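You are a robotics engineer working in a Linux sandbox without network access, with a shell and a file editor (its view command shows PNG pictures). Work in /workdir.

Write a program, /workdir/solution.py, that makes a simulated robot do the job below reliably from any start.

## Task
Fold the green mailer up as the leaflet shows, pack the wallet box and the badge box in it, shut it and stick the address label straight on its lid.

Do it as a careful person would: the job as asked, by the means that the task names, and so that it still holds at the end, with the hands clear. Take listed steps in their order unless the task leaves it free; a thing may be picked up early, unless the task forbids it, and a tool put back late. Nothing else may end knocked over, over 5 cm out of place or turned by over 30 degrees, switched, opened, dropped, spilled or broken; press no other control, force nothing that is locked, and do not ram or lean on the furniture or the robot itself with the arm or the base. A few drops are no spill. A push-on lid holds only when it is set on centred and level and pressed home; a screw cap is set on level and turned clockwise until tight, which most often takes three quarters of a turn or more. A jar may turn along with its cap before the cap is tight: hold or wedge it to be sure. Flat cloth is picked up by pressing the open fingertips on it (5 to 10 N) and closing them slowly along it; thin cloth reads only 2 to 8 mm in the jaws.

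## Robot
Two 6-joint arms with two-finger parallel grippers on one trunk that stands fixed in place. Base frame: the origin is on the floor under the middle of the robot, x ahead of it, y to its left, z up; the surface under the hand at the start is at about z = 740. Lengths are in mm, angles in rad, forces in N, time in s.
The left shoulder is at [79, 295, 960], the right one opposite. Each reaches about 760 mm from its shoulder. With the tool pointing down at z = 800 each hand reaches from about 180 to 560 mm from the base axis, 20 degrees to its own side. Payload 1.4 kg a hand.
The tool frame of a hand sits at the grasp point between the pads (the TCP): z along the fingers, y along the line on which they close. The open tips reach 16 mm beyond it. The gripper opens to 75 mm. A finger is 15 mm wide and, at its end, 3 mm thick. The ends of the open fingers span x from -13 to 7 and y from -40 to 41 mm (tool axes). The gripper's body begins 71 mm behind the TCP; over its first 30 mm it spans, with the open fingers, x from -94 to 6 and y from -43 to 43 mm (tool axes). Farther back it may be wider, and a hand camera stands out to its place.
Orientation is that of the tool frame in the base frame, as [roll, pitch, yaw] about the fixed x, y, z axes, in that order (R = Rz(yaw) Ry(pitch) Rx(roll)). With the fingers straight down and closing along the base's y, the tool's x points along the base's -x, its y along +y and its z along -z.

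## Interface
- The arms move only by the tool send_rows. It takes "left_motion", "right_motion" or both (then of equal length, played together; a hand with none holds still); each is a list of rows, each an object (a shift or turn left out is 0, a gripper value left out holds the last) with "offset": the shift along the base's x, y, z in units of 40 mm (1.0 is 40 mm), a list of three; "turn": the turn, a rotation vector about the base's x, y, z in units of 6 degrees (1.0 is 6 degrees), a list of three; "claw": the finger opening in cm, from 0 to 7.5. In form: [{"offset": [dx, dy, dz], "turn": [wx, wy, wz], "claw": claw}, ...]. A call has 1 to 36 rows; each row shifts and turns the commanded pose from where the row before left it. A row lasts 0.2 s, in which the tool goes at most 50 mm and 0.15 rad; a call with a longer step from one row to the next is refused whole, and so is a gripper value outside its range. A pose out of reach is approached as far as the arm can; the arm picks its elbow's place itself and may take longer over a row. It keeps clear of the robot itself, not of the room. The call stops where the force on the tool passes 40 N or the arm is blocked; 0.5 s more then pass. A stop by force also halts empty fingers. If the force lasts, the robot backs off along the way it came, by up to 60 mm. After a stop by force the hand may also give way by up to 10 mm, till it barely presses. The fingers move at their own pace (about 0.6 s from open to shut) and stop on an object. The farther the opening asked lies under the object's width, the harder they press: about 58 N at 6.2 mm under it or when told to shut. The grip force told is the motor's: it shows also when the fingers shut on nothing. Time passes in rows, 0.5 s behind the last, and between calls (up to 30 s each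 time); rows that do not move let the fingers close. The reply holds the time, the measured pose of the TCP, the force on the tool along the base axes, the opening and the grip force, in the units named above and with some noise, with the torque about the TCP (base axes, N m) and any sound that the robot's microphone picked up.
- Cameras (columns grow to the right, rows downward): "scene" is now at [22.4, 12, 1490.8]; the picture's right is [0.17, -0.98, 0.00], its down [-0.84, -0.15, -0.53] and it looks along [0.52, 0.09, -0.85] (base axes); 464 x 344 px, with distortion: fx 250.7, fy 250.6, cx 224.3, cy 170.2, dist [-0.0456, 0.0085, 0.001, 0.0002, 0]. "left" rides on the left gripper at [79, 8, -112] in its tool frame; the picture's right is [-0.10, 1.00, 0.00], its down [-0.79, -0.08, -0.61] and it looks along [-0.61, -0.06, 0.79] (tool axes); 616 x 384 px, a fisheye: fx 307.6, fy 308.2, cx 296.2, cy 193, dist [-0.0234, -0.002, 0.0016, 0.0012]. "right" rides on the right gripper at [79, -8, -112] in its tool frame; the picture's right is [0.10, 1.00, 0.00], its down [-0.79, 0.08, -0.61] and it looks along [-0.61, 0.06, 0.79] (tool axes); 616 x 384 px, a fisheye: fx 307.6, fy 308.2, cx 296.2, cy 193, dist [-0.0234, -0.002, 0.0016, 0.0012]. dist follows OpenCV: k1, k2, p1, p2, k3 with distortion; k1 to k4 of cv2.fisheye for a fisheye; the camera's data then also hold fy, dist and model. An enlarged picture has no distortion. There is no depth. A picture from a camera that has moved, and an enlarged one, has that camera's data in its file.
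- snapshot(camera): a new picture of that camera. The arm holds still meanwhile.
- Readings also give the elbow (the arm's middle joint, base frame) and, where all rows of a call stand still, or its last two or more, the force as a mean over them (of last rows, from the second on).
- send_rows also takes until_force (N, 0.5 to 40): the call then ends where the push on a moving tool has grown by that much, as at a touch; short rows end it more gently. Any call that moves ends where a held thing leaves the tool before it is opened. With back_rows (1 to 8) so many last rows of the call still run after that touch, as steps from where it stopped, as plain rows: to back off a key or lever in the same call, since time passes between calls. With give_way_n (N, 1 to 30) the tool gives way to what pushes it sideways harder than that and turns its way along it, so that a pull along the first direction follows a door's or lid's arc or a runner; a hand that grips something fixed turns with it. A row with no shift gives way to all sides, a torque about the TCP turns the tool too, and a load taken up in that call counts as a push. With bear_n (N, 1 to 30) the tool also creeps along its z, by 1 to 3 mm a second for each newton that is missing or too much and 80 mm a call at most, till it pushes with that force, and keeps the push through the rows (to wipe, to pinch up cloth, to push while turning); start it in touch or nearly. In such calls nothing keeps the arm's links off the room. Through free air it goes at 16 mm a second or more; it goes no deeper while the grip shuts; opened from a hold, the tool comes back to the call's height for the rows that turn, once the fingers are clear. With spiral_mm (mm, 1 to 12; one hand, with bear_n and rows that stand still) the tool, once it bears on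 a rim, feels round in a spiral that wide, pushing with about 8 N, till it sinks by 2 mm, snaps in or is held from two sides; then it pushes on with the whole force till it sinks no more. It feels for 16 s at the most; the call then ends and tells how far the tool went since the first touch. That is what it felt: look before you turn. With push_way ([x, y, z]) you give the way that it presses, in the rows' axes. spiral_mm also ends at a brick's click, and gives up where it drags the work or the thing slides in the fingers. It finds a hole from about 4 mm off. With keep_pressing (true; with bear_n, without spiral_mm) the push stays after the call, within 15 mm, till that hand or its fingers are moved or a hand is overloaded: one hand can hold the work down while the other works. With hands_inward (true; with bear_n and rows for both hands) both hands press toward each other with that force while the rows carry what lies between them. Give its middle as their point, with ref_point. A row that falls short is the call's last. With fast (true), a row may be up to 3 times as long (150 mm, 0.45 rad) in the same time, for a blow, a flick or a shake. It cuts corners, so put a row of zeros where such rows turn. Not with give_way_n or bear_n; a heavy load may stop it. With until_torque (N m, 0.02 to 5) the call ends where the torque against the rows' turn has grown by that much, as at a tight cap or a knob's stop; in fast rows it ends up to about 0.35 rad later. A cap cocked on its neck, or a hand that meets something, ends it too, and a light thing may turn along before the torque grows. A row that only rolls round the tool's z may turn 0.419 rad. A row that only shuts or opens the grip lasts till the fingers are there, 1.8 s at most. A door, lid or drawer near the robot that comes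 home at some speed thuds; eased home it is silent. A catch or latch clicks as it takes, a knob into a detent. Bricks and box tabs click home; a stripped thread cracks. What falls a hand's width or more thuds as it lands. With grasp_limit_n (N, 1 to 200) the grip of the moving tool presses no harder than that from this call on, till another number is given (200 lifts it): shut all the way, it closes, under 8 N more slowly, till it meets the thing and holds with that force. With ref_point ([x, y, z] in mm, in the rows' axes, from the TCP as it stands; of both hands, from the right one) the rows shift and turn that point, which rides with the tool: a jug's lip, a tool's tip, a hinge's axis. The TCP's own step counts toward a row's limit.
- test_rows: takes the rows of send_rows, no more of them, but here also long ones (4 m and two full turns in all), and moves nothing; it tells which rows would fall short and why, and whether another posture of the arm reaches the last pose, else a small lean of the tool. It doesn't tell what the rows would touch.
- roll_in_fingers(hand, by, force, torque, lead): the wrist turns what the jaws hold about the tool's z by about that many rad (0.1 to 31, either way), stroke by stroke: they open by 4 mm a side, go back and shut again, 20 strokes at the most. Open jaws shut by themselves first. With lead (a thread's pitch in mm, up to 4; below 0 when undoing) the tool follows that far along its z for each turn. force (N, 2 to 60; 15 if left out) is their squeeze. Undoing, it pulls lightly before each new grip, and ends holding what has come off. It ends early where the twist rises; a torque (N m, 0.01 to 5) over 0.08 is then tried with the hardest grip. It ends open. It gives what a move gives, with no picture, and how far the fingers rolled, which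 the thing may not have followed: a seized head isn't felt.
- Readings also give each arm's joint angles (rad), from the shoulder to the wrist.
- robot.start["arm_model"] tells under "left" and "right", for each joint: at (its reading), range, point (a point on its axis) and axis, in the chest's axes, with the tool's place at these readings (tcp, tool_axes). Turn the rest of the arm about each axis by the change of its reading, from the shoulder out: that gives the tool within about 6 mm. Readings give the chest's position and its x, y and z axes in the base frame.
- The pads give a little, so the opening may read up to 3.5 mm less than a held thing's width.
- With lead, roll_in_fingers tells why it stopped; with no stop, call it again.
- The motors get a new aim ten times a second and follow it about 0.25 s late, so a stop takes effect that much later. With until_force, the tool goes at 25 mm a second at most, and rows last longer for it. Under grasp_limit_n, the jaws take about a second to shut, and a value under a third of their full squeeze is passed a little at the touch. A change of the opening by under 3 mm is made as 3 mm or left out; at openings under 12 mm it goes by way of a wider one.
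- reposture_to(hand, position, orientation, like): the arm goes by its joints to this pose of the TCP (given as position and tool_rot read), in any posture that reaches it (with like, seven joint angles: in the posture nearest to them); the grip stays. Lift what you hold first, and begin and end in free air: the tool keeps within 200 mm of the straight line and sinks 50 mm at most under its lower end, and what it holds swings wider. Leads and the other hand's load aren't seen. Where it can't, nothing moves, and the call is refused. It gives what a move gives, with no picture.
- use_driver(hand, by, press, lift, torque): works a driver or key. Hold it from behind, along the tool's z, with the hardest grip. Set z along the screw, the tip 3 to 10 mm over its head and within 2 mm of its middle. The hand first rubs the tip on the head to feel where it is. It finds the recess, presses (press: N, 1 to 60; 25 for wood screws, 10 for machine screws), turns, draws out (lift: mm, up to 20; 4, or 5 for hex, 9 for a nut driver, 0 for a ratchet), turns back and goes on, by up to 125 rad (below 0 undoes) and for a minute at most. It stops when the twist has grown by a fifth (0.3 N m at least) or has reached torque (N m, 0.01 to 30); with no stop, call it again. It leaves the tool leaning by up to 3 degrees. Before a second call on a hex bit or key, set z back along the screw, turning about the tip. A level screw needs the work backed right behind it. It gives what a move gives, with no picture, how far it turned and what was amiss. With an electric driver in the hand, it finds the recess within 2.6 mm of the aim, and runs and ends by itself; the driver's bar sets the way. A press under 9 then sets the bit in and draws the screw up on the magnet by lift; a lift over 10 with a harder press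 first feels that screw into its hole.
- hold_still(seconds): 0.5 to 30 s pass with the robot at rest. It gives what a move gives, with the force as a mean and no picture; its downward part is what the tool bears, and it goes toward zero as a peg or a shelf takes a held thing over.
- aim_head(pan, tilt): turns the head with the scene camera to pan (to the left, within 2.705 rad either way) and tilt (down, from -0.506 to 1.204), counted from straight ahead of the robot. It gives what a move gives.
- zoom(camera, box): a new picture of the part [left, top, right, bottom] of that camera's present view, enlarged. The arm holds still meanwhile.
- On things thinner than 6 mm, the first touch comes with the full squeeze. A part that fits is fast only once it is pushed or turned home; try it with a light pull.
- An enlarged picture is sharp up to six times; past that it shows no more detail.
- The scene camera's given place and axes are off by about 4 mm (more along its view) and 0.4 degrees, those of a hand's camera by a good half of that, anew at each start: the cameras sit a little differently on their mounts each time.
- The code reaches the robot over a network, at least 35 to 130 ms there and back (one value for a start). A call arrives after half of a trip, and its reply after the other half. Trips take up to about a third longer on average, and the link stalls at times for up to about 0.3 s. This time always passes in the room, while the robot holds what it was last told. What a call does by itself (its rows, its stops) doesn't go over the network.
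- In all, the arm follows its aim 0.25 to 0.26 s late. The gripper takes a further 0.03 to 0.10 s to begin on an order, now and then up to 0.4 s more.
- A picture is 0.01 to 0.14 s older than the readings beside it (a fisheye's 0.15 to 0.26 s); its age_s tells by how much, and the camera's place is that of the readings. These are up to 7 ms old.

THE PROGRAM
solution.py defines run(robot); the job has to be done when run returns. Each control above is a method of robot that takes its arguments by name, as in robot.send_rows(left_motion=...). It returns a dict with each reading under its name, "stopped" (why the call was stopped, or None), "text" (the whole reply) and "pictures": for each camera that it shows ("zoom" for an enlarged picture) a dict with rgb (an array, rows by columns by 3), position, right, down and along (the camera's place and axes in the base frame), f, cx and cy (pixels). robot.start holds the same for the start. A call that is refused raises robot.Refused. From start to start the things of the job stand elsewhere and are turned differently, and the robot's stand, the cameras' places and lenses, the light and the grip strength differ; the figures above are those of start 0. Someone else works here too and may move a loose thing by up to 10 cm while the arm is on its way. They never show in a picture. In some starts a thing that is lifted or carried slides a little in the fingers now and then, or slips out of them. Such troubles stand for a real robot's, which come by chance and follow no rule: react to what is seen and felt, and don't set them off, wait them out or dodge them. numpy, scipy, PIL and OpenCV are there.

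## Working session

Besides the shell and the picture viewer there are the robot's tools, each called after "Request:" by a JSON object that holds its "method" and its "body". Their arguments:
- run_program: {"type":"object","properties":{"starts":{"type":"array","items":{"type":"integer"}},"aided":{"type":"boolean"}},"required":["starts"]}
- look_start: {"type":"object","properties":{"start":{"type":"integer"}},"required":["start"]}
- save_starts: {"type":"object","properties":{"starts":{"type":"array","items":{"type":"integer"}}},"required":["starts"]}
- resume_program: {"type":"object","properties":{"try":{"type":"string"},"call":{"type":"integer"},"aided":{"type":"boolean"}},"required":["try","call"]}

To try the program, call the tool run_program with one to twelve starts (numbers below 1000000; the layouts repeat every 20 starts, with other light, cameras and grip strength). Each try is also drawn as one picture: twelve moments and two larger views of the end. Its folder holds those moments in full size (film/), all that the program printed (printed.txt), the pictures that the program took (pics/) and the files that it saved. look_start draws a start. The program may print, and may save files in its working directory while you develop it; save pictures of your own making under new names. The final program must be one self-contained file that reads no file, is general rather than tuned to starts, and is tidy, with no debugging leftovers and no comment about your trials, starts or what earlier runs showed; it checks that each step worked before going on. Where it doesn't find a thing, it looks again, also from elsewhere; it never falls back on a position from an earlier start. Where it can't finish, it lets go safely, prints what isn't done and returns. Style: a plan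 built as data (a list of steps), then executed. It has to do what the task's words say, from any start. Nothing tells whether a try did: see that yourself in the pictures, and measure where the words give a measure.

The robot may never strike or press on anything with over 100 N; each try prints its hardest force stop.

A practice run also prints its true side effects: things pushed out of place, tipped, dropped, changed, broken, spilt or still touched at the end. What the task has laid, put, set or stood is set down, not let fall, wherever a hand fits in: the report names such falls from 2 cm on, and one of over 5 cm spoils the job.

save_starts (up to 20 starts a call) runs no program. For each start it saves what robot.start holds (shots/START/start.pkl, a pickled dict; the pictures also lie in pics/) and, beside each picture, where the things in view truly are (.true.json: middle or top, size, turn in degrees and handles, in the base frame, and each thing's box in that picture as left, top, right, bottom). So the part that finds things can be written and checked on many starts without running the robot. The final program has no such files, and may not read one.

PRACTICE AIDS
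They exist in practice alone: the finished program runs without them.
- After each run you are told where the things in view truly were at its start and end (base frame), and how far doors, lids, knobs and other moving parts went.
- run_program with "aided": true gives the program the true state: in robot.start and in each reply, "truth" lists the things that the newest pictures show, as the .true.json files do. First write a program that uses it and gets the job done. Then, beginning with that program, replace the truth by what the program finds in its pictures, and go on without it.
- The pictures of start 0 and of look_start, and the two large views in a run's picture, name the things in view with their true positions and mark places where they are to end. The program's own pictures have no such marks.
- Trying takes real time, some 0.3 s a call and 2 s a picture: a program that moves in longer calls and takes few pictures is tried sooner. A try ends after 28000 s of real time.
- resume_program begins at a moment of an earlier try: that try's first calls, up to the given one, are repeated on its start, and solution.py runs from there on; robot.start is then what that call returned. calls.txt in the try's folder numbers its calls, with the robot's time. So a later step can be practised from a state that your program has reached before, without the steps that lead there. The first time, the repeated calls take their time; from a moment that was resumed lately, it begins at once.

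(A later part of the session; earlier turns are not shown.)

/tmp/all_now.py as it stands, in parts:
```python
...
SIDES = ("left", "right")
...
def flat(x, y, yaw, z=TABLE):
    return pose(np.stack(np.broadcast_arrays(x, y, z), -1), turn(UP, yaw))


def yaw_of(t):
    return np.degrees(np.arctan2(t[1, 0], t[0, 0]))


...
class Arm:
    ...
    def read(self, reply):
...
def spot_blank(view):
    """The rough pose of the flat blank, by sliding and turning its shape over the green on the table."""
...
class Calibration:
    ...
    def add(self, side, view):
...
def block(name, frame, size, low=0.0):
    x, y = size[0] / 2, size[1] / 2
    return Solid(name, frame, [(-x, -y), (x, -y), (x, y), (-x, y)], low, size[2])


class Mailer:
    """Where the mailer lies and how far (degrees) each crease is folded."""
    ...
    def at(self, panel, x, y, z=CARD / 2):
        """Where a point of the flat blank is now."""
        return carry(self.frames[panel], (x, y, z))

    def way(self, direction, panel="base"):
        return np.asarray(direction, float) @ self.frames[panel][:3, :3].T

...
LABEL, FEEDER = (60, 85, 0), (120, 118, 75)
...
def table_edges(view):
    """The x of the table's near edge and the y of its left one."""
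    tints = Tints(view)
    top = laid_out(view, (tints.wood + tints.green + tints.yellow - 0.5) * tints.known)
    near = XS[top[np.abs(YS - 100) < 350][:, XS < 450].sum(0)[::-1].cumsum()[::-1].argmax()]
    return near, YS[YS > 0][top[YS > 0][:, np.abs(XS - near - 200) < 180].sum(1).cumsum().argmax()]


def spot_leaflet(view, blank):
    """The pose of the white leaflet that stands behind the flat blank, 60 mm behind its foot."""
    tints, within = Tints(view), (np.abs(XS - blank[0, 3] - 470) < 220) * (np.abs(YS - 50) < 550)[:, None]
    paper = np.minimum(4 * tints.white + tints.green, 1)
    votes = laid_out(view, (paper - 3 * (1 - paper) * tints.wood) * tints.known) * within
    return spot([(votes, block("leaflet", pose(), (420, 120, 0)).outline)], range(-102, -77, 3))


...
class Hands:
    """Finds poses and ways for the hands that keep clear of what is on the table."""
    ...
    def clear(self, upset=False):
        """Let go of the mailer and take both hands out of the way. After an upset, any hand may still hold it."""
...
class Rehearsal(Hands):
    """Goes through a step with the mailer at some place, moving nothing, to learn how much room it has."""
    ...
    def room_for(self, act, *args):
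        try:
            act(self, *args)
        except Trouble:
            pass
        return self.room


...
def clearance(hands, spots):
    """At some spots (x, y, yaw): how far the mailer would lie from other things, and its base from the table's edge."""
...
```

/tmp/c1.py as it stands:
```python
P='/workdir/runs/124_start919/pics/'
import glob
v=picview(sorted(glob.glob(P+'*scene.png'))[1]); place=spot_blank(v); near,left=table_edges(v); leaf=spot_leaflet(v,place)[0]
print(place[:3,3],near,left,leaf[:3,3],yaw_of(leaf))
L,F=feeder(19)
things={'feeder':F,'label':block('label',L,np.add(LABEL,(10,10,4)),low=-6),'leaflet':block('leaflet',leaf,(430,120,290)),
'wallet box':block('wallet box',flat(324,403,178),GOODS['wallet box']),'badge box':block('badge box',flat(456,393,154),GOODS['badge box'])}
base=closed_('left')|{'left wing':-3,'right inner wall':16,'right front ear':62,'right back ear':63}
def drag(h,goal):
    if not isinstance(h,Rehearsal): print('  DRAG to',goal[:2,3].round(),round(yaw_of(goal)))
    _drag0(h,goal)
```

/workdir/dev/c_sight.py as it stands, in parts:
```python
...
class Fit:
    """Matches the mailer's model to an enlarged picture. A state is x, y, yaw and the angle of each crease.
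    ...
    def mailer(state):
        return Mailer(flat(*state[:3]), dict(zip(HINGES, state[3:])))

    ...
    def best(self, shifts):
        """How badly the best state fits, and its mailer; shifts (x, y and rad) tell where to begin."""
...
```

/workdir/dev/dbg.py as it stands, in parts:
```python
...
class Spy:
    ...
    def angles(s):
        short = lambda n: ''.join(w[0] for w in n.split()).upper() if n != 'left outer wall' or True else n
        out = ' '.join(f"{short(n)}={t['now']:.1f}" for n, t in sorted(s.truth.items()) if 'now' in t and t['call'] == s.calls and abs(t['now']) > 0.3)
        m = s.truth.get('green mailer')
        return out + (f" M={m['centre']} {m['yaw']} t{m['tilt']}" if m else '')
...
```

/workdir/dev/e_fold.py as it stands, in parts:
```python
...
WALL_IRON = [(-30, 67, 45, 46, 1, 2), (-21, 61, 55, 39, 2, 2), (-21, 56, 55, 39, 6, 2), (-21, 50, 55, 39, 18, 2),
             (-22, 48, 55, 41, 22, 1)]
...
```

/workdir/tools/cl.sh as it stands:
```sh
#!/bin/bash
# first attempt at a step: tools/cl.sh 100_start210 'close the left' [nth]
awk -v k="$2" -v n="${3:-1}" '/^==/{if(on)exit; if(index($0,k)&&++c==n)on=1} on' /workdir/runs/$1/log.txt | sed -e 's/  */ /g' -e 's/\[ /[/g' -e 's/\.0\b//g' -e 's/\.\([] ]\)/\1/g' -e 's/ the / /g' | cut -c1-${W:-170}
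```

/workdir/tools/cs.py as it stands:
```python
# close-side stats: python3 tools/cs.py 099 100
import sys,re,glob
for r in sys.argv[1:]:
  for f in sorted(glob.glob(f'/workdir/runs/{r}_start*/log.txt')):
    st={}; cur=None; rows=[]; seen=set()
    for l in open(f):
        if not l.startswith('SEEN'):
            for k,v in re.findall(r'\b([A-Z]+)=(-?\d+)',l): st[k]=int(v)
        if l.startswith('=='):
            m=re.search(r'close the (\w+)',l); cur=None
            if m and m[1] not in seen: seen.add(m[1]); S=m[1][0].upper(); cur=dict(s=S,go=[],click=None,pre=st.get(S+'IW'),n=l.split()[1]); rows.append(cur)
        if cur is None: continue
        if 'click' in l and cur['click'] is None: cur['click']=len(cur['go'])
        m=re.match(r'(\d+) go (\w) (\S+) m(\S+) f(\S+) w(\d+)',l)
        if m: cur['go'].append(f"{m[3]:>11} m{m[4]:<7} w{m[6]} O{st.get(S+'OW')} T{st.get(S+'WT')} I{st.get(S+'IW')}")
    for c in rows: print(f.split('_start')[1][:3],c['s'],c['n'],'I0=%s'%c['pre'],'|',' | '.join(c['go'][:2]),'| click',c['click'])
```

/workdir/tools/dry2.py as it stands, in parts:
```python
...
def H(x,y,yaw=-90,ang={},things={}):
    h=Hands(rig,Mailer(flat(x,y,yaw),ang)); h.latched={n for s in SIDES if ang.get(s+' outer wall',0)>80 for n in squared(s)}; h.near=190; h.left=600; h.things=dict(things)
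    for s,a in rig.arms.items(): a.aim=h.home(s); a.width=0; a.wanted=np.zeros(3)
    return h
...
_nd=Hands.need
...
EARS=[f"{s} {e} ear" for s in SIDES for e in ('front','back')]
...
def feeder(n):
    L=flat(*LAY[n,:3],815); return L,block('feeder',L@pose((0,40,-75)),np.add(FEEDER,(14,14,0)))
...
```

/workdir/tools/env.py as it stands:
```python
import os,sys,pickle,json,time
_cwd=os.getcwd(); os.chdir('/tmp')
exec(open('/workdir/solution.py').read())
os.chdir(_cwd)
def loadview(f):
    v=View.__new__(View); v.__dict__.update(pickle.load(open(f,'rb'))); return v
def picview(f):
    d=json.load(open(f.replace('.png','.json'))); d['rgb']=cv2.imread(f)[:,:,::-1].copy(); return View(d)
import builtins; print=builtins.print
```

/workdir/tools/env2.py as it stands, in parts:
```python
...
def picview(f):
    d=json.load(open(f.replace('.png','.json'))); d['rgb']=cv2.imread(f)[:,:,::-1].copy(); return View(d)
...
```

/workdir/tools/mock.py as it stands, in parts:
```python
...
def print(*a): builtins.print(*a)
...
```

View /tmp/m1.png

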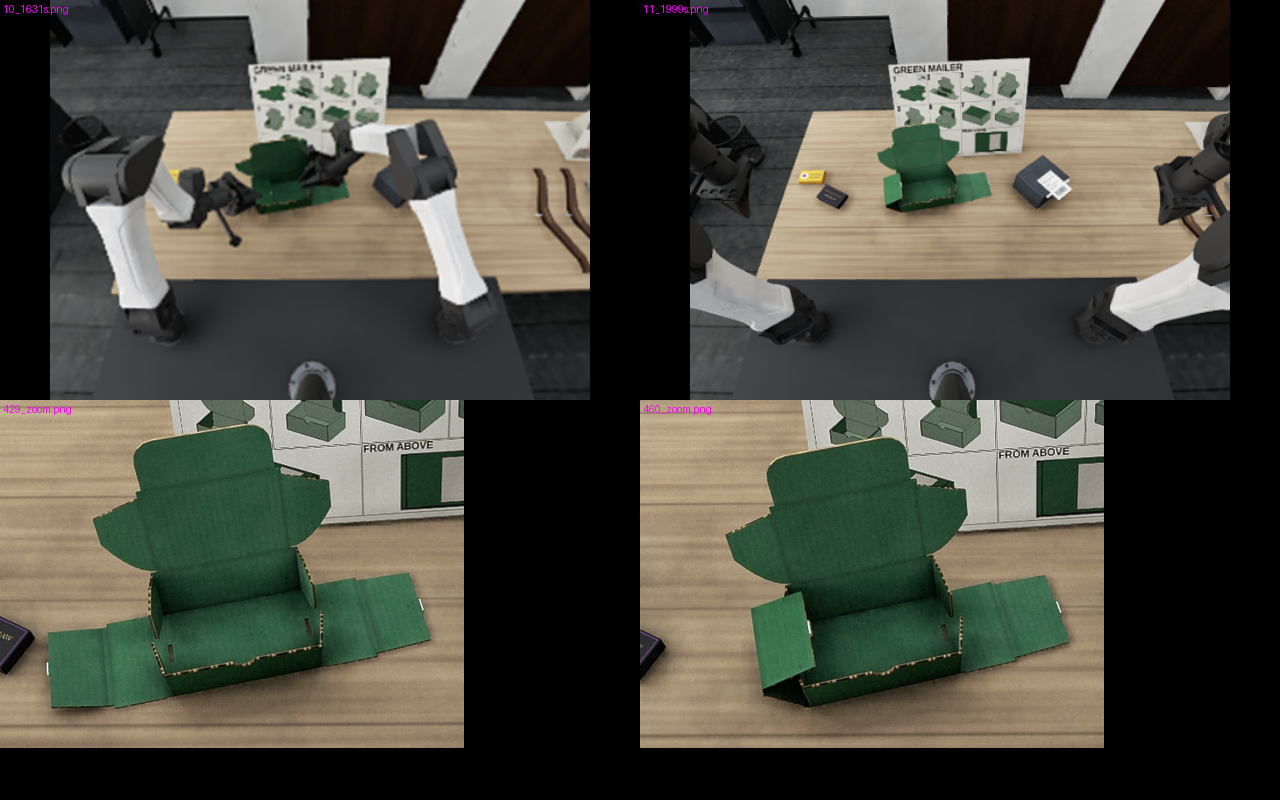

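```bash
cd /workdir; cat > /tmp/t2.py <<'E'
exec(open('/workdir/tools/env2.py').read())
P='/workdir/runs/124_start929/pics/'
m=Mailer(flat(420,20,-100),{'front wall':82,'back wall':75,**{f'{s} {e} ear':78 for s in SIDES for e in ('front','back')},'left inner wall':15})
for f in ('354','369','382','391','399','414','429'):
    v=picview(P+f+'_zoom.png')
    F=Fit(v,m,('left inner wall','front wall','back wall'),set())
    mis,mm=F.best(tuple(product((-50, 0, 50), (-50, 0, 50), (-0.2, 0.2))))
    print(f,round(mis,4),mm.place[:2,3].round(),round(yaw_of(mm.place)),{k:round(float(mm.angles[k])) for k in mm.angles if 'wall' in k and 'right' not in k or 'ear' in k}, round(mm.at('left inner wall',-206,0)[2]-740))
E
python3 /tmp/t2.py; sed -n '/^def lift_edge/,/^def /p' dev/e_fold.py; grep -n "I0\|LIW" runs/112_start612/log.txt | head -40 | cut -c1-200
```

```text
354 0.0035 [380.  62.] -99 {'front wall': 77, 'back wall': 63, 'left front ear': 80, 'left back ear': 83, 'left outer wall': -3, 'left wall top': 1, 'left inner wall': 18, 'right front ear': 78, 'right back ear': 81} 13
369 0.0072 [360.  17.] -91 {'front wall': 77, 'back wall': 63, 'left front ear': 81, 'left back ear': 83, 'left outer wall': -4, 'left wall top': 1, 'left inner wall': 20, 'right front ear': 79, 'right back ear': 81} 14
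382 0.0061 [358.  11.] -91 {'front wall': 77, 'back wall': 65, 'left front ear': 80, 'left back ear': 82, 'left outer wall': -3, 'left wall top': -1, 'left inner wall': 20, 'right front ear': 79, 'right back ear': 81} 14
391 0.0036 [358.  11.] -90 {'front wall': 77, 'back wall': 75, 'left front ear': 80, 'left back ear': 82, 'left outer wall': -4, 'left wall top': 0, 'left inner wall': 20, 'right front ear': 80, 'right back ear': 82} 13
399 0.0042 [358.  11.] -90 {'front wall': 83, 'back wall': 75, 'left front ear': 80, 'left back ear': 83, 'left outer wall': -3, 'left wall top': -1, 'left inner wall': 20, 'right front ear': 78, 'right back ear': 81} 13
414 0.0028 [427.  42.] -82 {'front wall': 82, 'back wall': 73, 'left front ear': 79, 'left back ear': 82, 'left outer wall': -3, 'left wall top': -1, 'left inner wall': 18, 'right front ear': 78, 'right back ear': 82} 12
429 0.0034 [450. 101.] -77 {'front wall': 82, 'back wall': 72, 'left front ear': 78, 'left back ear': 81, 'left outer wall': -3, 'left wall top': 1, 'left inner wall': 18, 'right front ear': 79, 'right back ear': 82} 13
def lift_edge(hands, panel, stations, roll, spare=4):
    """Bend a flat panel up far enough for a finger to get under it. The outer fingertip has to stay on the table."""
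    options, roll = [], roll - 0.8 * max(hands.mailer.angles[panel], 0)
    for side in SIDES:
        for merit, score, way in straddles(hands, side, panel, stations, lambda way: crease_path(way, roll))[:12]:
            force = np.mean([strongest(hands.arms[side], mark.tool).clip(0, 22)
                             for mark in crease_path(way, roll)[1:4:2]])
            inside = (way.foot[0] + 70 * way.out[0] - hands.near - 10) / 20
            options.append((merit + force / 11 + min(inside, 1), min(score, inside, (force - 12) / 8), side, way))
    _, score, side, way = max(options, key=lambda option: option[0])
    hands.need(score, f"get under the {panel}")
    hands.draw_back(OTHER[side])
    crease(hands, side, way, roll, spare)
    hands.rig.move({side: [way.tool(-BEHIND, 45, 6, 75)]})
    hands.mailer = hands.mailer.folded({panel: 0.5 * (roll + hands.mailer.angles[panel])})


def push(hands, side, stages, spots, what, seconds=9, back=1, width=0):
117:173 swing r 101,-38,28 m-4,1,3 f0,1,-1 w2 FW=124 LIW=0 M=[416,33,742]-69 RFE=-16
124:184 swing l -99,-33,27 m4,1,1 f1,2,-3 w2 FW=142 LBE=-1 LFE=-29 LIW=0 LWT=-0 M=[418,33,742]-69 RFE=-10 RIW=0 RWT=-0
131:196 push l -63,-25,26 m1,2,-3 f4,0,-3 w0 FW=75 LFE=126 LIW=0 LWT=-0
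138:206 push l -61,24,26 m-1,2,-1 f2,1,-1 w0 BW=68 LBE=127 LIW=0 LLW=-0 LWT=-0
147:220 clear l -39,2,42 m2,-2,2 f0,0,1 w0 L=1 LIW=0 LLW=-0
190:262 set_d l -180,-25,15 m0,0,1 f0,0,-1 w75 LIW=0
192:264 catch l -163,-29,2 m-10,4,4 f0,1,-18 w44 LIW=-0
195:267 roll_ l -170,-28,12 m-3,3,3 f1,1,-17 w61 LIW=12 LWT=11
196:269 roll_ l -176,-24,15 m-3,-1,0 f0,0,0 w74 LIW=-1 LWT=1
200:273 catch l -175,-33,1 m-2,8,4 f0,1,-18 w60 LIW=1
202:275 roll_ l -164,-31,12 m-8,6,8 f0,1,-17 w43 LFE=75 LIW=9
207:281 set_d l -184,-26,5 m-3,1,3 f1,1,-19 w74 LIW=6 LWT=-2
208:282 catch l -174,-27,0 m-7,2,4 f1,1,-18 w53 LFE=74 LIW=5 RBE=74
209:283 catch l -177,-27,0 m-4,2,3 f1,1,-17 w59 LIW=4 LOW=-0 LWT=-3 M=[415,64,742]-99
210:284 roll_ l -168,-26,16 m-7,1,3 f0,2,-18 w50 LIW=33
211:286 roll_ l -187,-22,16 m0,-3,0 f0,0,0 w75 BW=69 FW=76 LFE=75 LIW=14 M=[417,62,742]-98
213:SEEN LIW=11(14) [413.  62.] -98 [417.0, 62.0, 742.0] -98.0 fit 2,3
252:325 set_d l -172,-27,18 m-7,2,-1 f0,1,-2 w75 BW=79 LFE=74 LIW=14 LLW=-1
256:329 catch l -173,-30,3 m0,5,3 f1,1,-17 w58 LIW=15
257:330 catch l -173,-31,3 m0,6,3 f1,2,-18 w57 LIW=16 M=[414,12,742]-91
258:331 roll_ l -169,-31,12 m0,6,3 f1,1,-17 w56 LIW=33 LWT=2
259:333 roll_ l -181,-24,17 m1,-1,0 f0,0,0 w75 LIW=15
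262:336 catch l -172,-30,3 m0,5,3 f1,1,-17 w58 LIW=16
263:337 catch l -173,-30,2 m0,5,3 f1,2,-18 w57 BW=78 LIW=18 M=[414,12,742]-90
264:338 roll_ l -168,-30,15 m1,5,3 f2,1,-17 w52 LIW=45 LWT=0
265:340 roll_ l -180,-25,16 m1,0,1 f0,0,0 w75 LFE=75 LIW=23
267:SEEN LIW=15(23) [411.  12.] -90 [414.0, 12.0, 742.0] -90.0 fit 3,3
276:355 go l -68,-16,52 m0,6,4 f-1,0,1 w56 BW=72 FW=76 LBE=88 LFE=88 LIW=82 LOW=86 LWT=17
280:361 bear_ r 75,-1,46 m-8,5,7 f-6,2,-15 w20 LBE=89 LFE=89 LIW=83 LLW=-1 LWT=16 M=[414,13,741]-90 RFE=76
282:363 move l -75,-14,29 m2,4,4 f4,3,-20 w40 FW=88 LBE=88 LFE=88 LIW=113 LOW=84 LWT=18 M=[416,11,741]-90 RBE=75
285:367 go l -78,-19,26 m5,9,7 f6,5,-21 w40 FW=89 LFE=89 LIW=87 LWT=47 M=[416,14,741]-89 RBE=71 RFE=73 ROW=0
287:372 move l -74,-19,21 m1,9,12 f2,1,-17 w48 FW=91 LIW=99 LWT=35 M=[418,15,741]-88 RBE=68 RFE=68
292:378 move l -72,-19,19 m-1,9,14 f0,1,-16 w50 LIW=100 LWT=34 M=[420,13,741]-88 RBE=58 RFE=62
297:379 go l -109,-13,82 m-1,3,3 f-2,-1,1 w57 LIW=98 LLW=-2 M=[420,14,742]-88 RBE=57
299:382 trave r 476,-147,210 m-8,3,10 f-1,-1,14 w0 LBE=77 LIW=76 LLW=-2 LOW=49 LWT=31
300:SEEN LFE=30(82) LBE=52(77) LOW=48 LWT=51(31) LIW=60(77) RFE=61 RBE=61? [417.  15.] -88 [420.0, 15.0, 741.0] -88.0 fit 5,6
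304:389 go l -72,-8,45 m4,8,11 f-2,-1,2 w56 BW=75 FW=81 LBE=84 LFE=86 LIW=84 LLW=-2 LOW=75 LWT=30
306:392 settl r 80,0,79 m-1,2,4 f0,0,0 w62 LIW=83
308:394 bear_ r 73,1,46 m-5,3,6 f-3,2,-13 w20 LBE=88 LIW=84 LOW=70 LWT=32 M=[421,15,742]-88 RBE=76 RFE=67
309:395 go l -76,-6,32 m3,6,1 f6,5,-22 w45 LFE=87 LIW=116 LOW=75 LWT=2 M=[423,11,741]-89 RBE=83
```

```bash
cd /workdir; tools/cl.sh 112_start612 'close the left' 2>/dev/null | head -60 | cut -c1-180; ls runs | grep 612; python3 tools/cs.py 099 100 101 102 103 104 105 106 107 108 109 110 111 2>&1 | awk '{split($4,a,"="); if (a[2]>=17) print}' | cut -c1-200
```

```text
== 350 close left side t0 cpu176
 need close left side 0.63
352 bear r 30,-11,-1 m-5,11,7 f-2,0,-19 w0 FW=85 LBE=75
355 go l -68,-16,52 m0,6,4 f-1,0,1 w56 BW=72 FW=76 LBE=88 LFE=88 LIW=82 LOW=86 LWT=17
 need stand walls up 0.79
359 settl r 75,3,81 m-3,0,2 f-2,0,-1 w57 LBE=87 LOW=85
360 settl r 69,3,86 m3,0,-3 f0,0,0 w57 
361 bear_ r 75,-1,46 m-8,5,7 f-6,2,-15 w20 LBE=89 LFE=89 LIW=83 LLW=-1 LWT=16 M=[414,13,741]-90 RFE=76
 ! 362 ['stopped in row 12 (left hand): held thing left tool; commanded pose is now measured one']
363 move l -75,-14,29 m2,4,4 f4,3,-20 w40 FW=88 LBE=88 LFE=88 LIW=113 LOW=84 LWT=18 M=[416,11,741]-90 RBE=75
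363 move r 74,1,46 m-6,3,7 f-4,2,-14 w19 
363 go l -75,-14,29 m2,4,4 f4,3,-20 w40 
367 go l -78,-19,26 m5,9,7 f6,5,-21 w40 FW=89 LFE=89 LIW=87 LWT=47 M=[416,14,741]-89 RBE=71 RFE=73 ROW=0
 ! 371 ['stopped in row 5 (left hand): held thing left tool; commanded pose is now measured one']
372 move l -74,-19,21 m1,9,12 f2,1,-17 w48 FW=91 LIW=99 LWT=35 M=[418,15,741]-88 RBE=68 RFE=68
372 move r 73,7,45 m-5,-3,8 f-1,1,-12 w20 
372 go l -74,-19,21 m1,9,12 f2,1,-17 w48 
 ! 374 ['stopped in row 7 (left hand): held thing left tool; commanded pose is now measured one']
 ! 377 ['stopped in row 13 (left hand): held thing left tool; commanded pose is now measured one']
378 move l -72,-19,19 m-1,9,14 f0,1,-16 w50 LIW=100 LWT=34 M=[420,13,741]-88 RBE=58 RFE=62
378 move r 76,10,43 m-8,-6,10 f-4,1,-12 w20 
378 move l -72,-19,19 m-1,9,14 f0,1,-16 w50 
378 move r 76,10,43 m-8,-6,10 f-4,1,-12 w20 
378 go l -72,-19,19 m-1,9,14 f0,1,-16 w50 
379 go l -109,-13,82 m-1,3,3 f-2,-1,1 w57 LIW=98 LLW=-2 M=[420,14,742]-88 RBE=57
381 clear r 110,6,66 m-4,2,10 f1,-1,3 w21 BW=79 FW=84 L=-0 LFE=81 M=[420,15,741]-88 RBE=60 RFE=61 RIW=0
382 trave r 476,-147,210 m-8,3,10 f-1,-1,14 w0 LBE=77 LIW=76 LLW=-2 LOW=49 LWT=31
SEEN LFE=30(82) LBE=52(77) LOW=48 LWT=51(31) LIW=60(77) RFE=61 RBE=61? [417 15] -88 [420, 15, 741] -88 fit 5,6
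112_start612
108 R 313 I0=17 |     74,4,55 m-7,-4,3 w58 O90 T38 I46 |     76,0,26 m-3,0,7  w41 O88 T98 I32 | click 3
118 L 282 I0=19 |    -75,1,56 m8,-1,2  w58 O94 T37 I47 |    -75,0,31 m2,0,2   w41 O88 T97 I36 | click 2
202 L 354 I0=19 |   -73,-9,59 m6,-1,-1 w58 O93 T19 I55 |  -74,-12,28 m2,2,4   w41 O90 T24 I102 | click None
205 L 279 I0=19 |   -72,-7,57 m6,-3,1  w58 O94 T29 I53 |  -76,-11,29 m3,1,4   w43 O88 T91 I48 | click 2
205 R 354 I0=26 |    70,-5,58 m-4,-5,0 w58 O90 T13 I69 |   74,-10,31 m-1,0,2  w41 O90 T13 I113 | click None
206 R 325 I0=19 |    74,-8,58 m-7,-2,1 w60 O90 T35 I48 |   77,-12,28 m-4,2,5  w40 O86 T84 I45 | click 2
210 L 300 I0=28 |    -70,2,56 m4,-2,3  w57 O90 T13 I80 |   -73,-7,34 m1,7,-1  w42 O93 T14 I110 | click None
211 L 258 I0=19 |   -74,-9,55 m8,-1,3  w58 O94 T32 I48 |  -74,-13,28 m1,3,5   w41 O88 T90 I46 | click 2
213 R 391 I0=20 |    75,-9,55 m-8,-1,3 w58 O90 T33 I53 |    77,-8,27 m-4,-2,5 w41 O87 T90 I39 | click 3
216 R 328 I0=19 |    75,-9,53 m-9,-1,5 w58 O90 T44 I46 |   75,-11,25 m-3,1,8  w42 O88 T98 I30 | click 3
217 R 426 I0=19 |   76,-10,55 m-10,0,3 w58 O90 T45 I43 |   76,-12,29 m-3,2,3  w41 O88 T98 I32 | click 2
218 R 380 I0=20 |   75,-10,54 m-9,0,4  w60 O90 T41 I50 |   75,-11,27 m-2,1,6  w45 O85 T78 I52 | click 2
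212 L 266 I0=None |  | click None
210 L 300 I0=None |  | click None
202 L 354 I0=None |  | click None
205 R 354 I0=None |  | click None
300 L 336 I0=26 |  | click None
301 L 361 I0=25 |  | click None
302 L 391 I0=27 |  | click None
303 L 381 I0=23 |  | click None
307 L 298 I0=17 |  | click None
309 L 381 I0=19 |  | click None
310 L 286 I0=26 |  | click None
400 R 386 I0=17 |   67,-16,49 m0,6,7   w56 O87 T60 I35 |   76,-14,28 m-3,4,5  w42 O88 T98 I29 | click 2
403 R 438 I0=23 |    67,-3,54 m0,3,2   w56 O88 T32 I57 |    77,-6,24 m-4,6,9  w43 O88 T98 I41 | click 2
404 R 392 I0=19 |   68,-15,51 m-1,5,5  w56 O87 T54 I40 |   74,-16,23 m-1,6,10 w47 O88 T98 I33 | click 2
405 L 338 I0=19 |  -71,-13,52 m3,3,4   w56 O86 T54 I41 |  -74,-13,27 m1,3,5   w41 O90 T99 I30 | click 2
405 R 397 I0=29 |   70,-15,49 m-3,5,7  w56 O87 T10 I91 |   75,-16,30 m-2,6,3  w40 O84 T10 I120 | click None
408 R 351 I0=34 |   81,-10,37 m-14,10,19 w57 O53 T3 I43 |   88,-13,22 m-16,13,10 w44 O36 T-3 I48 | click None
409 R 429 I0=17 |   68,-17,48 m0,7,8   w56 O84 T67 I36 |   75,-14,35 m-2,4,-2 w40 O89 T98 I27 | click 2
412 L 310 I0=17 |  -71,-13,56 m3,3,0   w56 O90 T52 I33 |  -75,-16,30 m2,6,3   w40 O89 T98 I30 | click 3
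412 R 363 I0=26 |    66,-1,51 m1,1,5   w56 O89 T20 I74 |    75,-3,28 m-3,3,5  w39 O86 T84 I48 | click 2
415 L 327 I0=23 |  -67,-13,53 m-1,3,3  w56 O87 T30 I68 |  -73,-11,26 m0,1,7   w46 O88 T97 I53 | click 2
415 R 385 I0=33 |   82,-15,39 m-15,5,17 w56 O52 T3 I39 |   88,-12,28 m-15,2,5 w43 O38 T0 I42 | click None
417 L 294 I0=17 |  -72,-10,53 m4,0,3   w56 O89 T55 I35 |  -75,-11,28 m2,1,5   w43 O90 T94 I33 | click 2
417 R 344 I0=26 |    70,-1,50 m-2,1,6  w56 O87 T19 I78 |    77,-2,29 m-5,2,4  w41 O86 T76 I62 | click 2
419 L 324 I0=17 |  -73,-12,57 m6,2,-1  w55 O93 T48 I33 |  -77,-14,29 m4,4,4   w43 O89 T98 I29 | click 2
419 R 396 I0=18 |   68,-16,46 m0,6,10  w56 O86 T64 I38 |   75,-18,30 m-3,8,3  w41 O90 T98 I28 | click 2
500 R 388 I0=19 |    68,-7,49 m-1,7,7  w56 O85 T57 I40 |    77,-3,29 m-4,3,4  w40 O88 T98 I30 | click 2
502 L 414 I0=20 |   -72,-8,54 m4,-2,2  w56 O91 T44 I41 |  -78,-11,29 m5,1,4   w40 O89 T92 I38 | click 3
502 R 460 I0=18 |    67,-3,53 m1,3,3   w56 O89 T54 I35 |    75,-5,29 m-2,5,4  w44 O90 T99 I28 | click 3
504 R 503 I0=18 |   70,-13,45 m-3,3,11 w56 O88 T65 I36 |   75,-14,27 m-2,4,6  w42 O89 T98 I28 | click 2
505 L 362 I0=20 |   -70,-8,54 m3,-2,2  w56 O92 T44 I41 |  -73,-12,26 m0,2,7   w41 O88 T94 I34 | click 2
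505 R 405 I0=19 |   68,-13,48 m-1,3,8  w56 O88 T55 I39 |   74,-15,27 m-1,5,6  w41 O87 T92 I36 | click 2
506 R 375 I0=17 |     67,9,53 m0,1,4   w57 O88 T46 I44 |    75,12,28 m-3,-2,5 w40 O89 T98 I30 | click 2
510 L 257 I0=20 |  -67,-11,56 m0,1,1   w56 O89 T41 I47 |  -74,-15,28 m1,5,5   w40 O85 T82 I47 | click 2
513 L 378 I0=19 |   -72,-9,55 m5,-1,1  w56 O91 T42 I40 |  -78,-12,28 m5,2,5   w40 O87 T90 I39 | click 4
513 R 431 I0=21 |   68,-16,51 m0,6,5   w56 O86 T49 I46 |   78,-15,31 m-5,5,2  w40 O88 T98 I31 | click 2
516 L 279 I0=17 |    -71,0,54 m3,0,2   w56 O94 T44 I36 |   -75,-3,29 m3,3,4   w40 O89 T93 I37 | click 3
518 L 339 I0=21 |  -70,-10,57 m2,0,-1  w56 O91 T40 I44 |  -76,-13,25 m3,3,8   w46 O88 T98 I38 | click 2
518 R 381 I0=19 |   71,-11,49 m-4,1,7  w56 O87 T60 I39 |   75,-13,32 m-2,3,1  w40 O88 T98 I31 | click 2
```

```bash
cd /workdir; sed -n '/^def strongest/,/^def /p' dev/*.py | head -30; cat > /tmp/c2.py <<'E'
import glob
def setup(run,n):
    v=picview(sorted(glob.glob(f'/workdir/runs/{run}/pics/*scene.png'))[1]); place=spot_blank(v); near,left=table_edges(v); leaf=spot_leaflet(v,place)[0]
    L,F=feeder(n)
    return near,left,{'feeder':F,'label':block('label',L,np.add(LABEL,(10,10,4)),low=-6),'leaflet':block('leaflet',leaf,(430,120,290))}
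_wm=wall_marks
def wall_marks(way,path,hardest=0):
    if hardest and path is WALL_IRON: print('    way',np.round(way.rot[:,2],2),'x',np.round(way.rot[:,0],2),'hardest',round(float(hardest),1))
    return _wm(way,path,hardest)
VERB[0]=True
near,left,things=setup('124_start929',9); print(near,left,things['leaflet'].frame[:3,3])
base={'front wall':82,'back wall':73,**{e:80 for e in EARS},'left inner wall':18}
for pl in ((450,101,-77),(427,42,-82),(358,11,-90),(410,10,-90),(410,50,-90)):
    h=H(*pl,base,things); h.near=near; h.left=left
    print(pl,Rehearsal(h,h.mailer.place).room_for(close_side,'left'),clearance(h,np.array(pl,float)))
E
timeout 300 python3 tools/dry2.py "$(cat /tmp/c2.py)"; grep -h "SEEN.*LIW" runs/11[0-3]_start*/log.txt runs/120_start*/log.txt | grep -o "LIW=[-0-9]*([-0-9]*)" | tr '\n' ' '
```

```text
def strongest(arm, tool):
    """The hardest downward push at a pose: the arm is aimed beyond it, neither too far nor into the robot."""
    q = arm.solve(tool)[0]
    _, points, axes = arm.chain(q)
    levers = np.cross(axes, carry(tool, TIP) - points)
    wind = -levers[:, 2] / arm.STIFFNESS
    forces = np.linspace(0, min(112 / np.linalg.norm(wind @ levers), 0.38 / np.linalg.norm(wind @ axes)), 12)
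    aims = arm.forward(q + forces[:, None] * wind)[0]
    return forces[(ROBOT[0].distance(balls(arm, aims, 0)) - RADII)[:, :-2].min(1) > 8].max(initial=2)


def all_rotations(steepest=80):
192.0 546.0 [676. -30. 740.]
   need close the left side 0.77
   need stand the walls up 1.34
    way [ 0.5  0.1 -0.9] x [-0.8 -0.2 -0.5] hardest 20.3
(450, 101, -77) 0.7677421569824219 30.97189627078251
   need close the left side 0.46
   need stand the walls up 1.44
    way [ 0.5  0.1 -0.9] x [-0.9 -0.1 -0.5] hardest 19.1
(427, 42, -82) 0.46454651537905994 30.730816774970833
   need close the left side 0.1
   need stand the walls up 0.58
    way [ 0.5  0.  -0.9] x [-0.9 -0.  -0.5] hardest 14.7
(358, 11, -90) 0.09565312540651709 47.11498540639877
   need close the left side 0.68
   need stand the walls up 0.86
    way [ 0.5  0.  -0.9] x [-0.9 -0.  -0.5] hardest 19.8
(410, 10, -90) 0.6840082804361979 14.312576532363892
   need close the left side 0.68
   need stand the walls up 0.17
    way [ 0.5  0.  -0.9] x [-0.9 -0.  -0.5] hardest 22.1
(410, 50, -90) 0.165792070031332 45.83300757408142
LIW=89(84) LIW=89(85) LIW=89(85) LIW=18(23) LIW=89(85) LIW=21(18) LIW=89(84) LIW=89(84) LIW=2(13) LIW=89(84) LIW=89(84) LIW=16(20) LIW=89(84) LIW=11(7) LIW=18(22) LIW=16(20) LIW=89(84) LIW=12(6) LIW=89(84) LIW=11(14) LIW=15(23) LIW=60(77) LIW=59(76) LIW=51(77) LIW=48(77) LIW=89(84) LIW=9(14) LIW=89(84) LIW=15(10) LIW=89(84) LIW=12(9) LIW=74(67) LIW=69(66) LIW=48(67) LIW=48(74) LIW=50(76) LIW=89(84) LIW=89(84) LIW=12(9) LIW=89(97) LIW=92(13) LIW=14(51) LIW=14(51) LIW=89(95) LIW=89(84) LIW=15(12) LIW=89(84) LIW=15(12) LIW=89(84) LIW=89(84) LIW=89(84) LIW=89(84) LIW=89(84) LIW=89(84) LIW=14(10) LIW=87(13) LIW=96(51) LIW=97(47) LIW=97(43) LIW=99(48) LIW=99(48) LIW=89(85) 
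```

```bash
cd /workdir; cat > /tmp/c2.py <<'E'
_drag0=drag
exec(open('/tmp/c1.py').read())
import os
yaws=eval(os.environ['YAWS'])
last=[]
def nd2(h,s,w): last.append((w,s)); _nd(h,s,w)
Hands.need=nd2
for yaw in yaws:
  print('yaw',yaw)
  for y in (50,90,130,170,210):
    row=[]
    for x in (335,365,395,425,455):
        h=H(x,y,yaw,base,things); h.near=near; h.left=left; last.clear()
        Rehearsal(h,h.mailer.place).room_for(close_side,'right')
        row.append('/'.join(f'{s:5.2f}' for w,s in last).ljust(12)+f'c{clearance(h,np.array((x,y,yaw),float)):3.0f}')
    print(y,' | '.join(row))
E
(YAWS="(-100,-90,-80)" timeout 100 python3 tools/dry2.py "$(cat /tmp/c2.py)" > /tmp/o1) & (YAWS="(-70,-60,-50)" timeout 100 python3 tools/dry2.py "$(cat /tmp/c2.py)" > /tmp/o2); wait; cat /tmp/o1 /tmp/o2
```

```text
[264.  66. 740.] 188.0 506.0 [664. -94. 740.] -93.0
yaw -100
50 -0.54       c 74 | -0.35       c 49 | -0.34       c 34 | -0.31       c 38 | -0.31       c 43
90 -0.40       c 82 | -0.43       c 69 | -0.38       c 69 | -0.42       c 73 | -0.36       c 77
130 -0.32       c 82 | -0.68       c 89 | -0.90       c 94 | -0.46       c 99 | -0.35       c 93
170 -1.20       c 82 | -1.69       c112 | -0.81       c108 | -0.63       c 95 | -0.51       c 84
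210 -1.69       c 75 | -1.69       c 74 | -1.01       c 72 | -0.53       c 59 | -0.30       c 54
yaw -90
50 -0.30       c 46 | -1.05       c 41 | -0.48       c 41 | -1.49       c 41 | -1.15       c 40
90 -0.33       c 66 | -0.33       c 67 | -0.46       c 67 | -0.59       c 68 | -0.97       c 75
130 -0.40       c 96 | -0.32       c 96 | -0.31       c 96 | -0.31       c 96 | -0.16       c 99
170 -0.74       c 96 | -0.53       c118 | -0.40       c105 | -0.41       c 92 | -0.42       c 79
210 -1.69       c 80 | -0.61       c 79 | -0.49       c 69 | -0.40       c 56 | -0.54       c 49
yaw -80
50 -1.50       c 46 | -0.34       c 43 | -1.50       c 40 | -1.50       c 39 | -1.29       c 53
90 -0.47       c 69 | -0.75       c 64 | -0.49       c 60 | -0.56       c 74 | -0.48       c 68
130 -0.11       c 82 | -0.31       c 99 |  0.05       c 94 |  0.11/ 0.55 c100 |  0.06/ 0.55 c 70
170 -0.11       c 82 | -0.03       c111 |  0.05       c105 |  0.05       c 92 | -0.11       c 72
210 -0.35       c 72 | -0.23       c 71 | -0.22       c 69 | -0.24       c 56 | -0.27       c 42
[264.  66. 740.] 188.0 506.0 [664. -94. 740.] -93.0
yaw -70
50 -0.86       c 41 | -0.51       c 36 | -0.56       c 43 | -0.56       c 58 | -0.88       c 34
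90 -0.40       c 70 | -0.56       c 64 | -0.56       c 78 | -0.56       c 66 | -0.56       c 36
130  0.05       c 70 |  0.46/ 0.76 c 99 |  0.14/ 0.76 c 98 |  0.05       c 68 | -0.00       c 38
170  0.24/ 0.55 c 70 |  0.22/ 0.64 c100 |  0.19/ 0.76 c100 |  0.14/ 0.76 c 70 | -0.04       c 40
210  0.05       c 68 |  0.05       c 67 |  0.02       c 66 | -0.06       c 58 | -0.10       c 43
yaw -60
50 -0.41       c 38 | -0.56       c 53 | -1.50       c 66 | -1.50       c 37 | -1.50       c  7
90 -0.44       c 61 | -0.56       c 88 | -0.86       c 69 | -0.44       c 39 | -0.66       c  9
130 -0.23       c 61 | -0.14       c 91 | -0.01       c 71 | -0.28       c 41 | -1.50       c 11
170  0.52/ 0.76 c 61 |  0.47/ 0.76 c 91 |  0.09/ 0.76 c 73 | -0.19       c 43 | -1.21       c 13
210  0.24/ 0.76 c 61 |  0.21/ 0.76 c 65 |  0.02       c 64 | -0.14       c 45 | -1.03       c 15
yaw -50
50 -1.50       c 54 | -1.50       c 73 | -1.50       c 43 | -1.50       c 13 | -0.44       c-16
90 -0.57       c 54 | -1.04       c 75 | -0.42       c 45 | -0.55       c 16 | -1.11       c-14
130 -0.01       c 54 | -0.01       c 78 | -0.45       c 48 | -1.50       c 18 | -1.03       c-12
170 -0.01       c 54 | -0.01       c 80 | -0.56       c 50 | -1.50       c 20 | -1.50       c-10
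210  0.01       c 54 | -0.06       c 67 | -0.56       c 52 | -1.50       c 22 | -1.50       c -8
```

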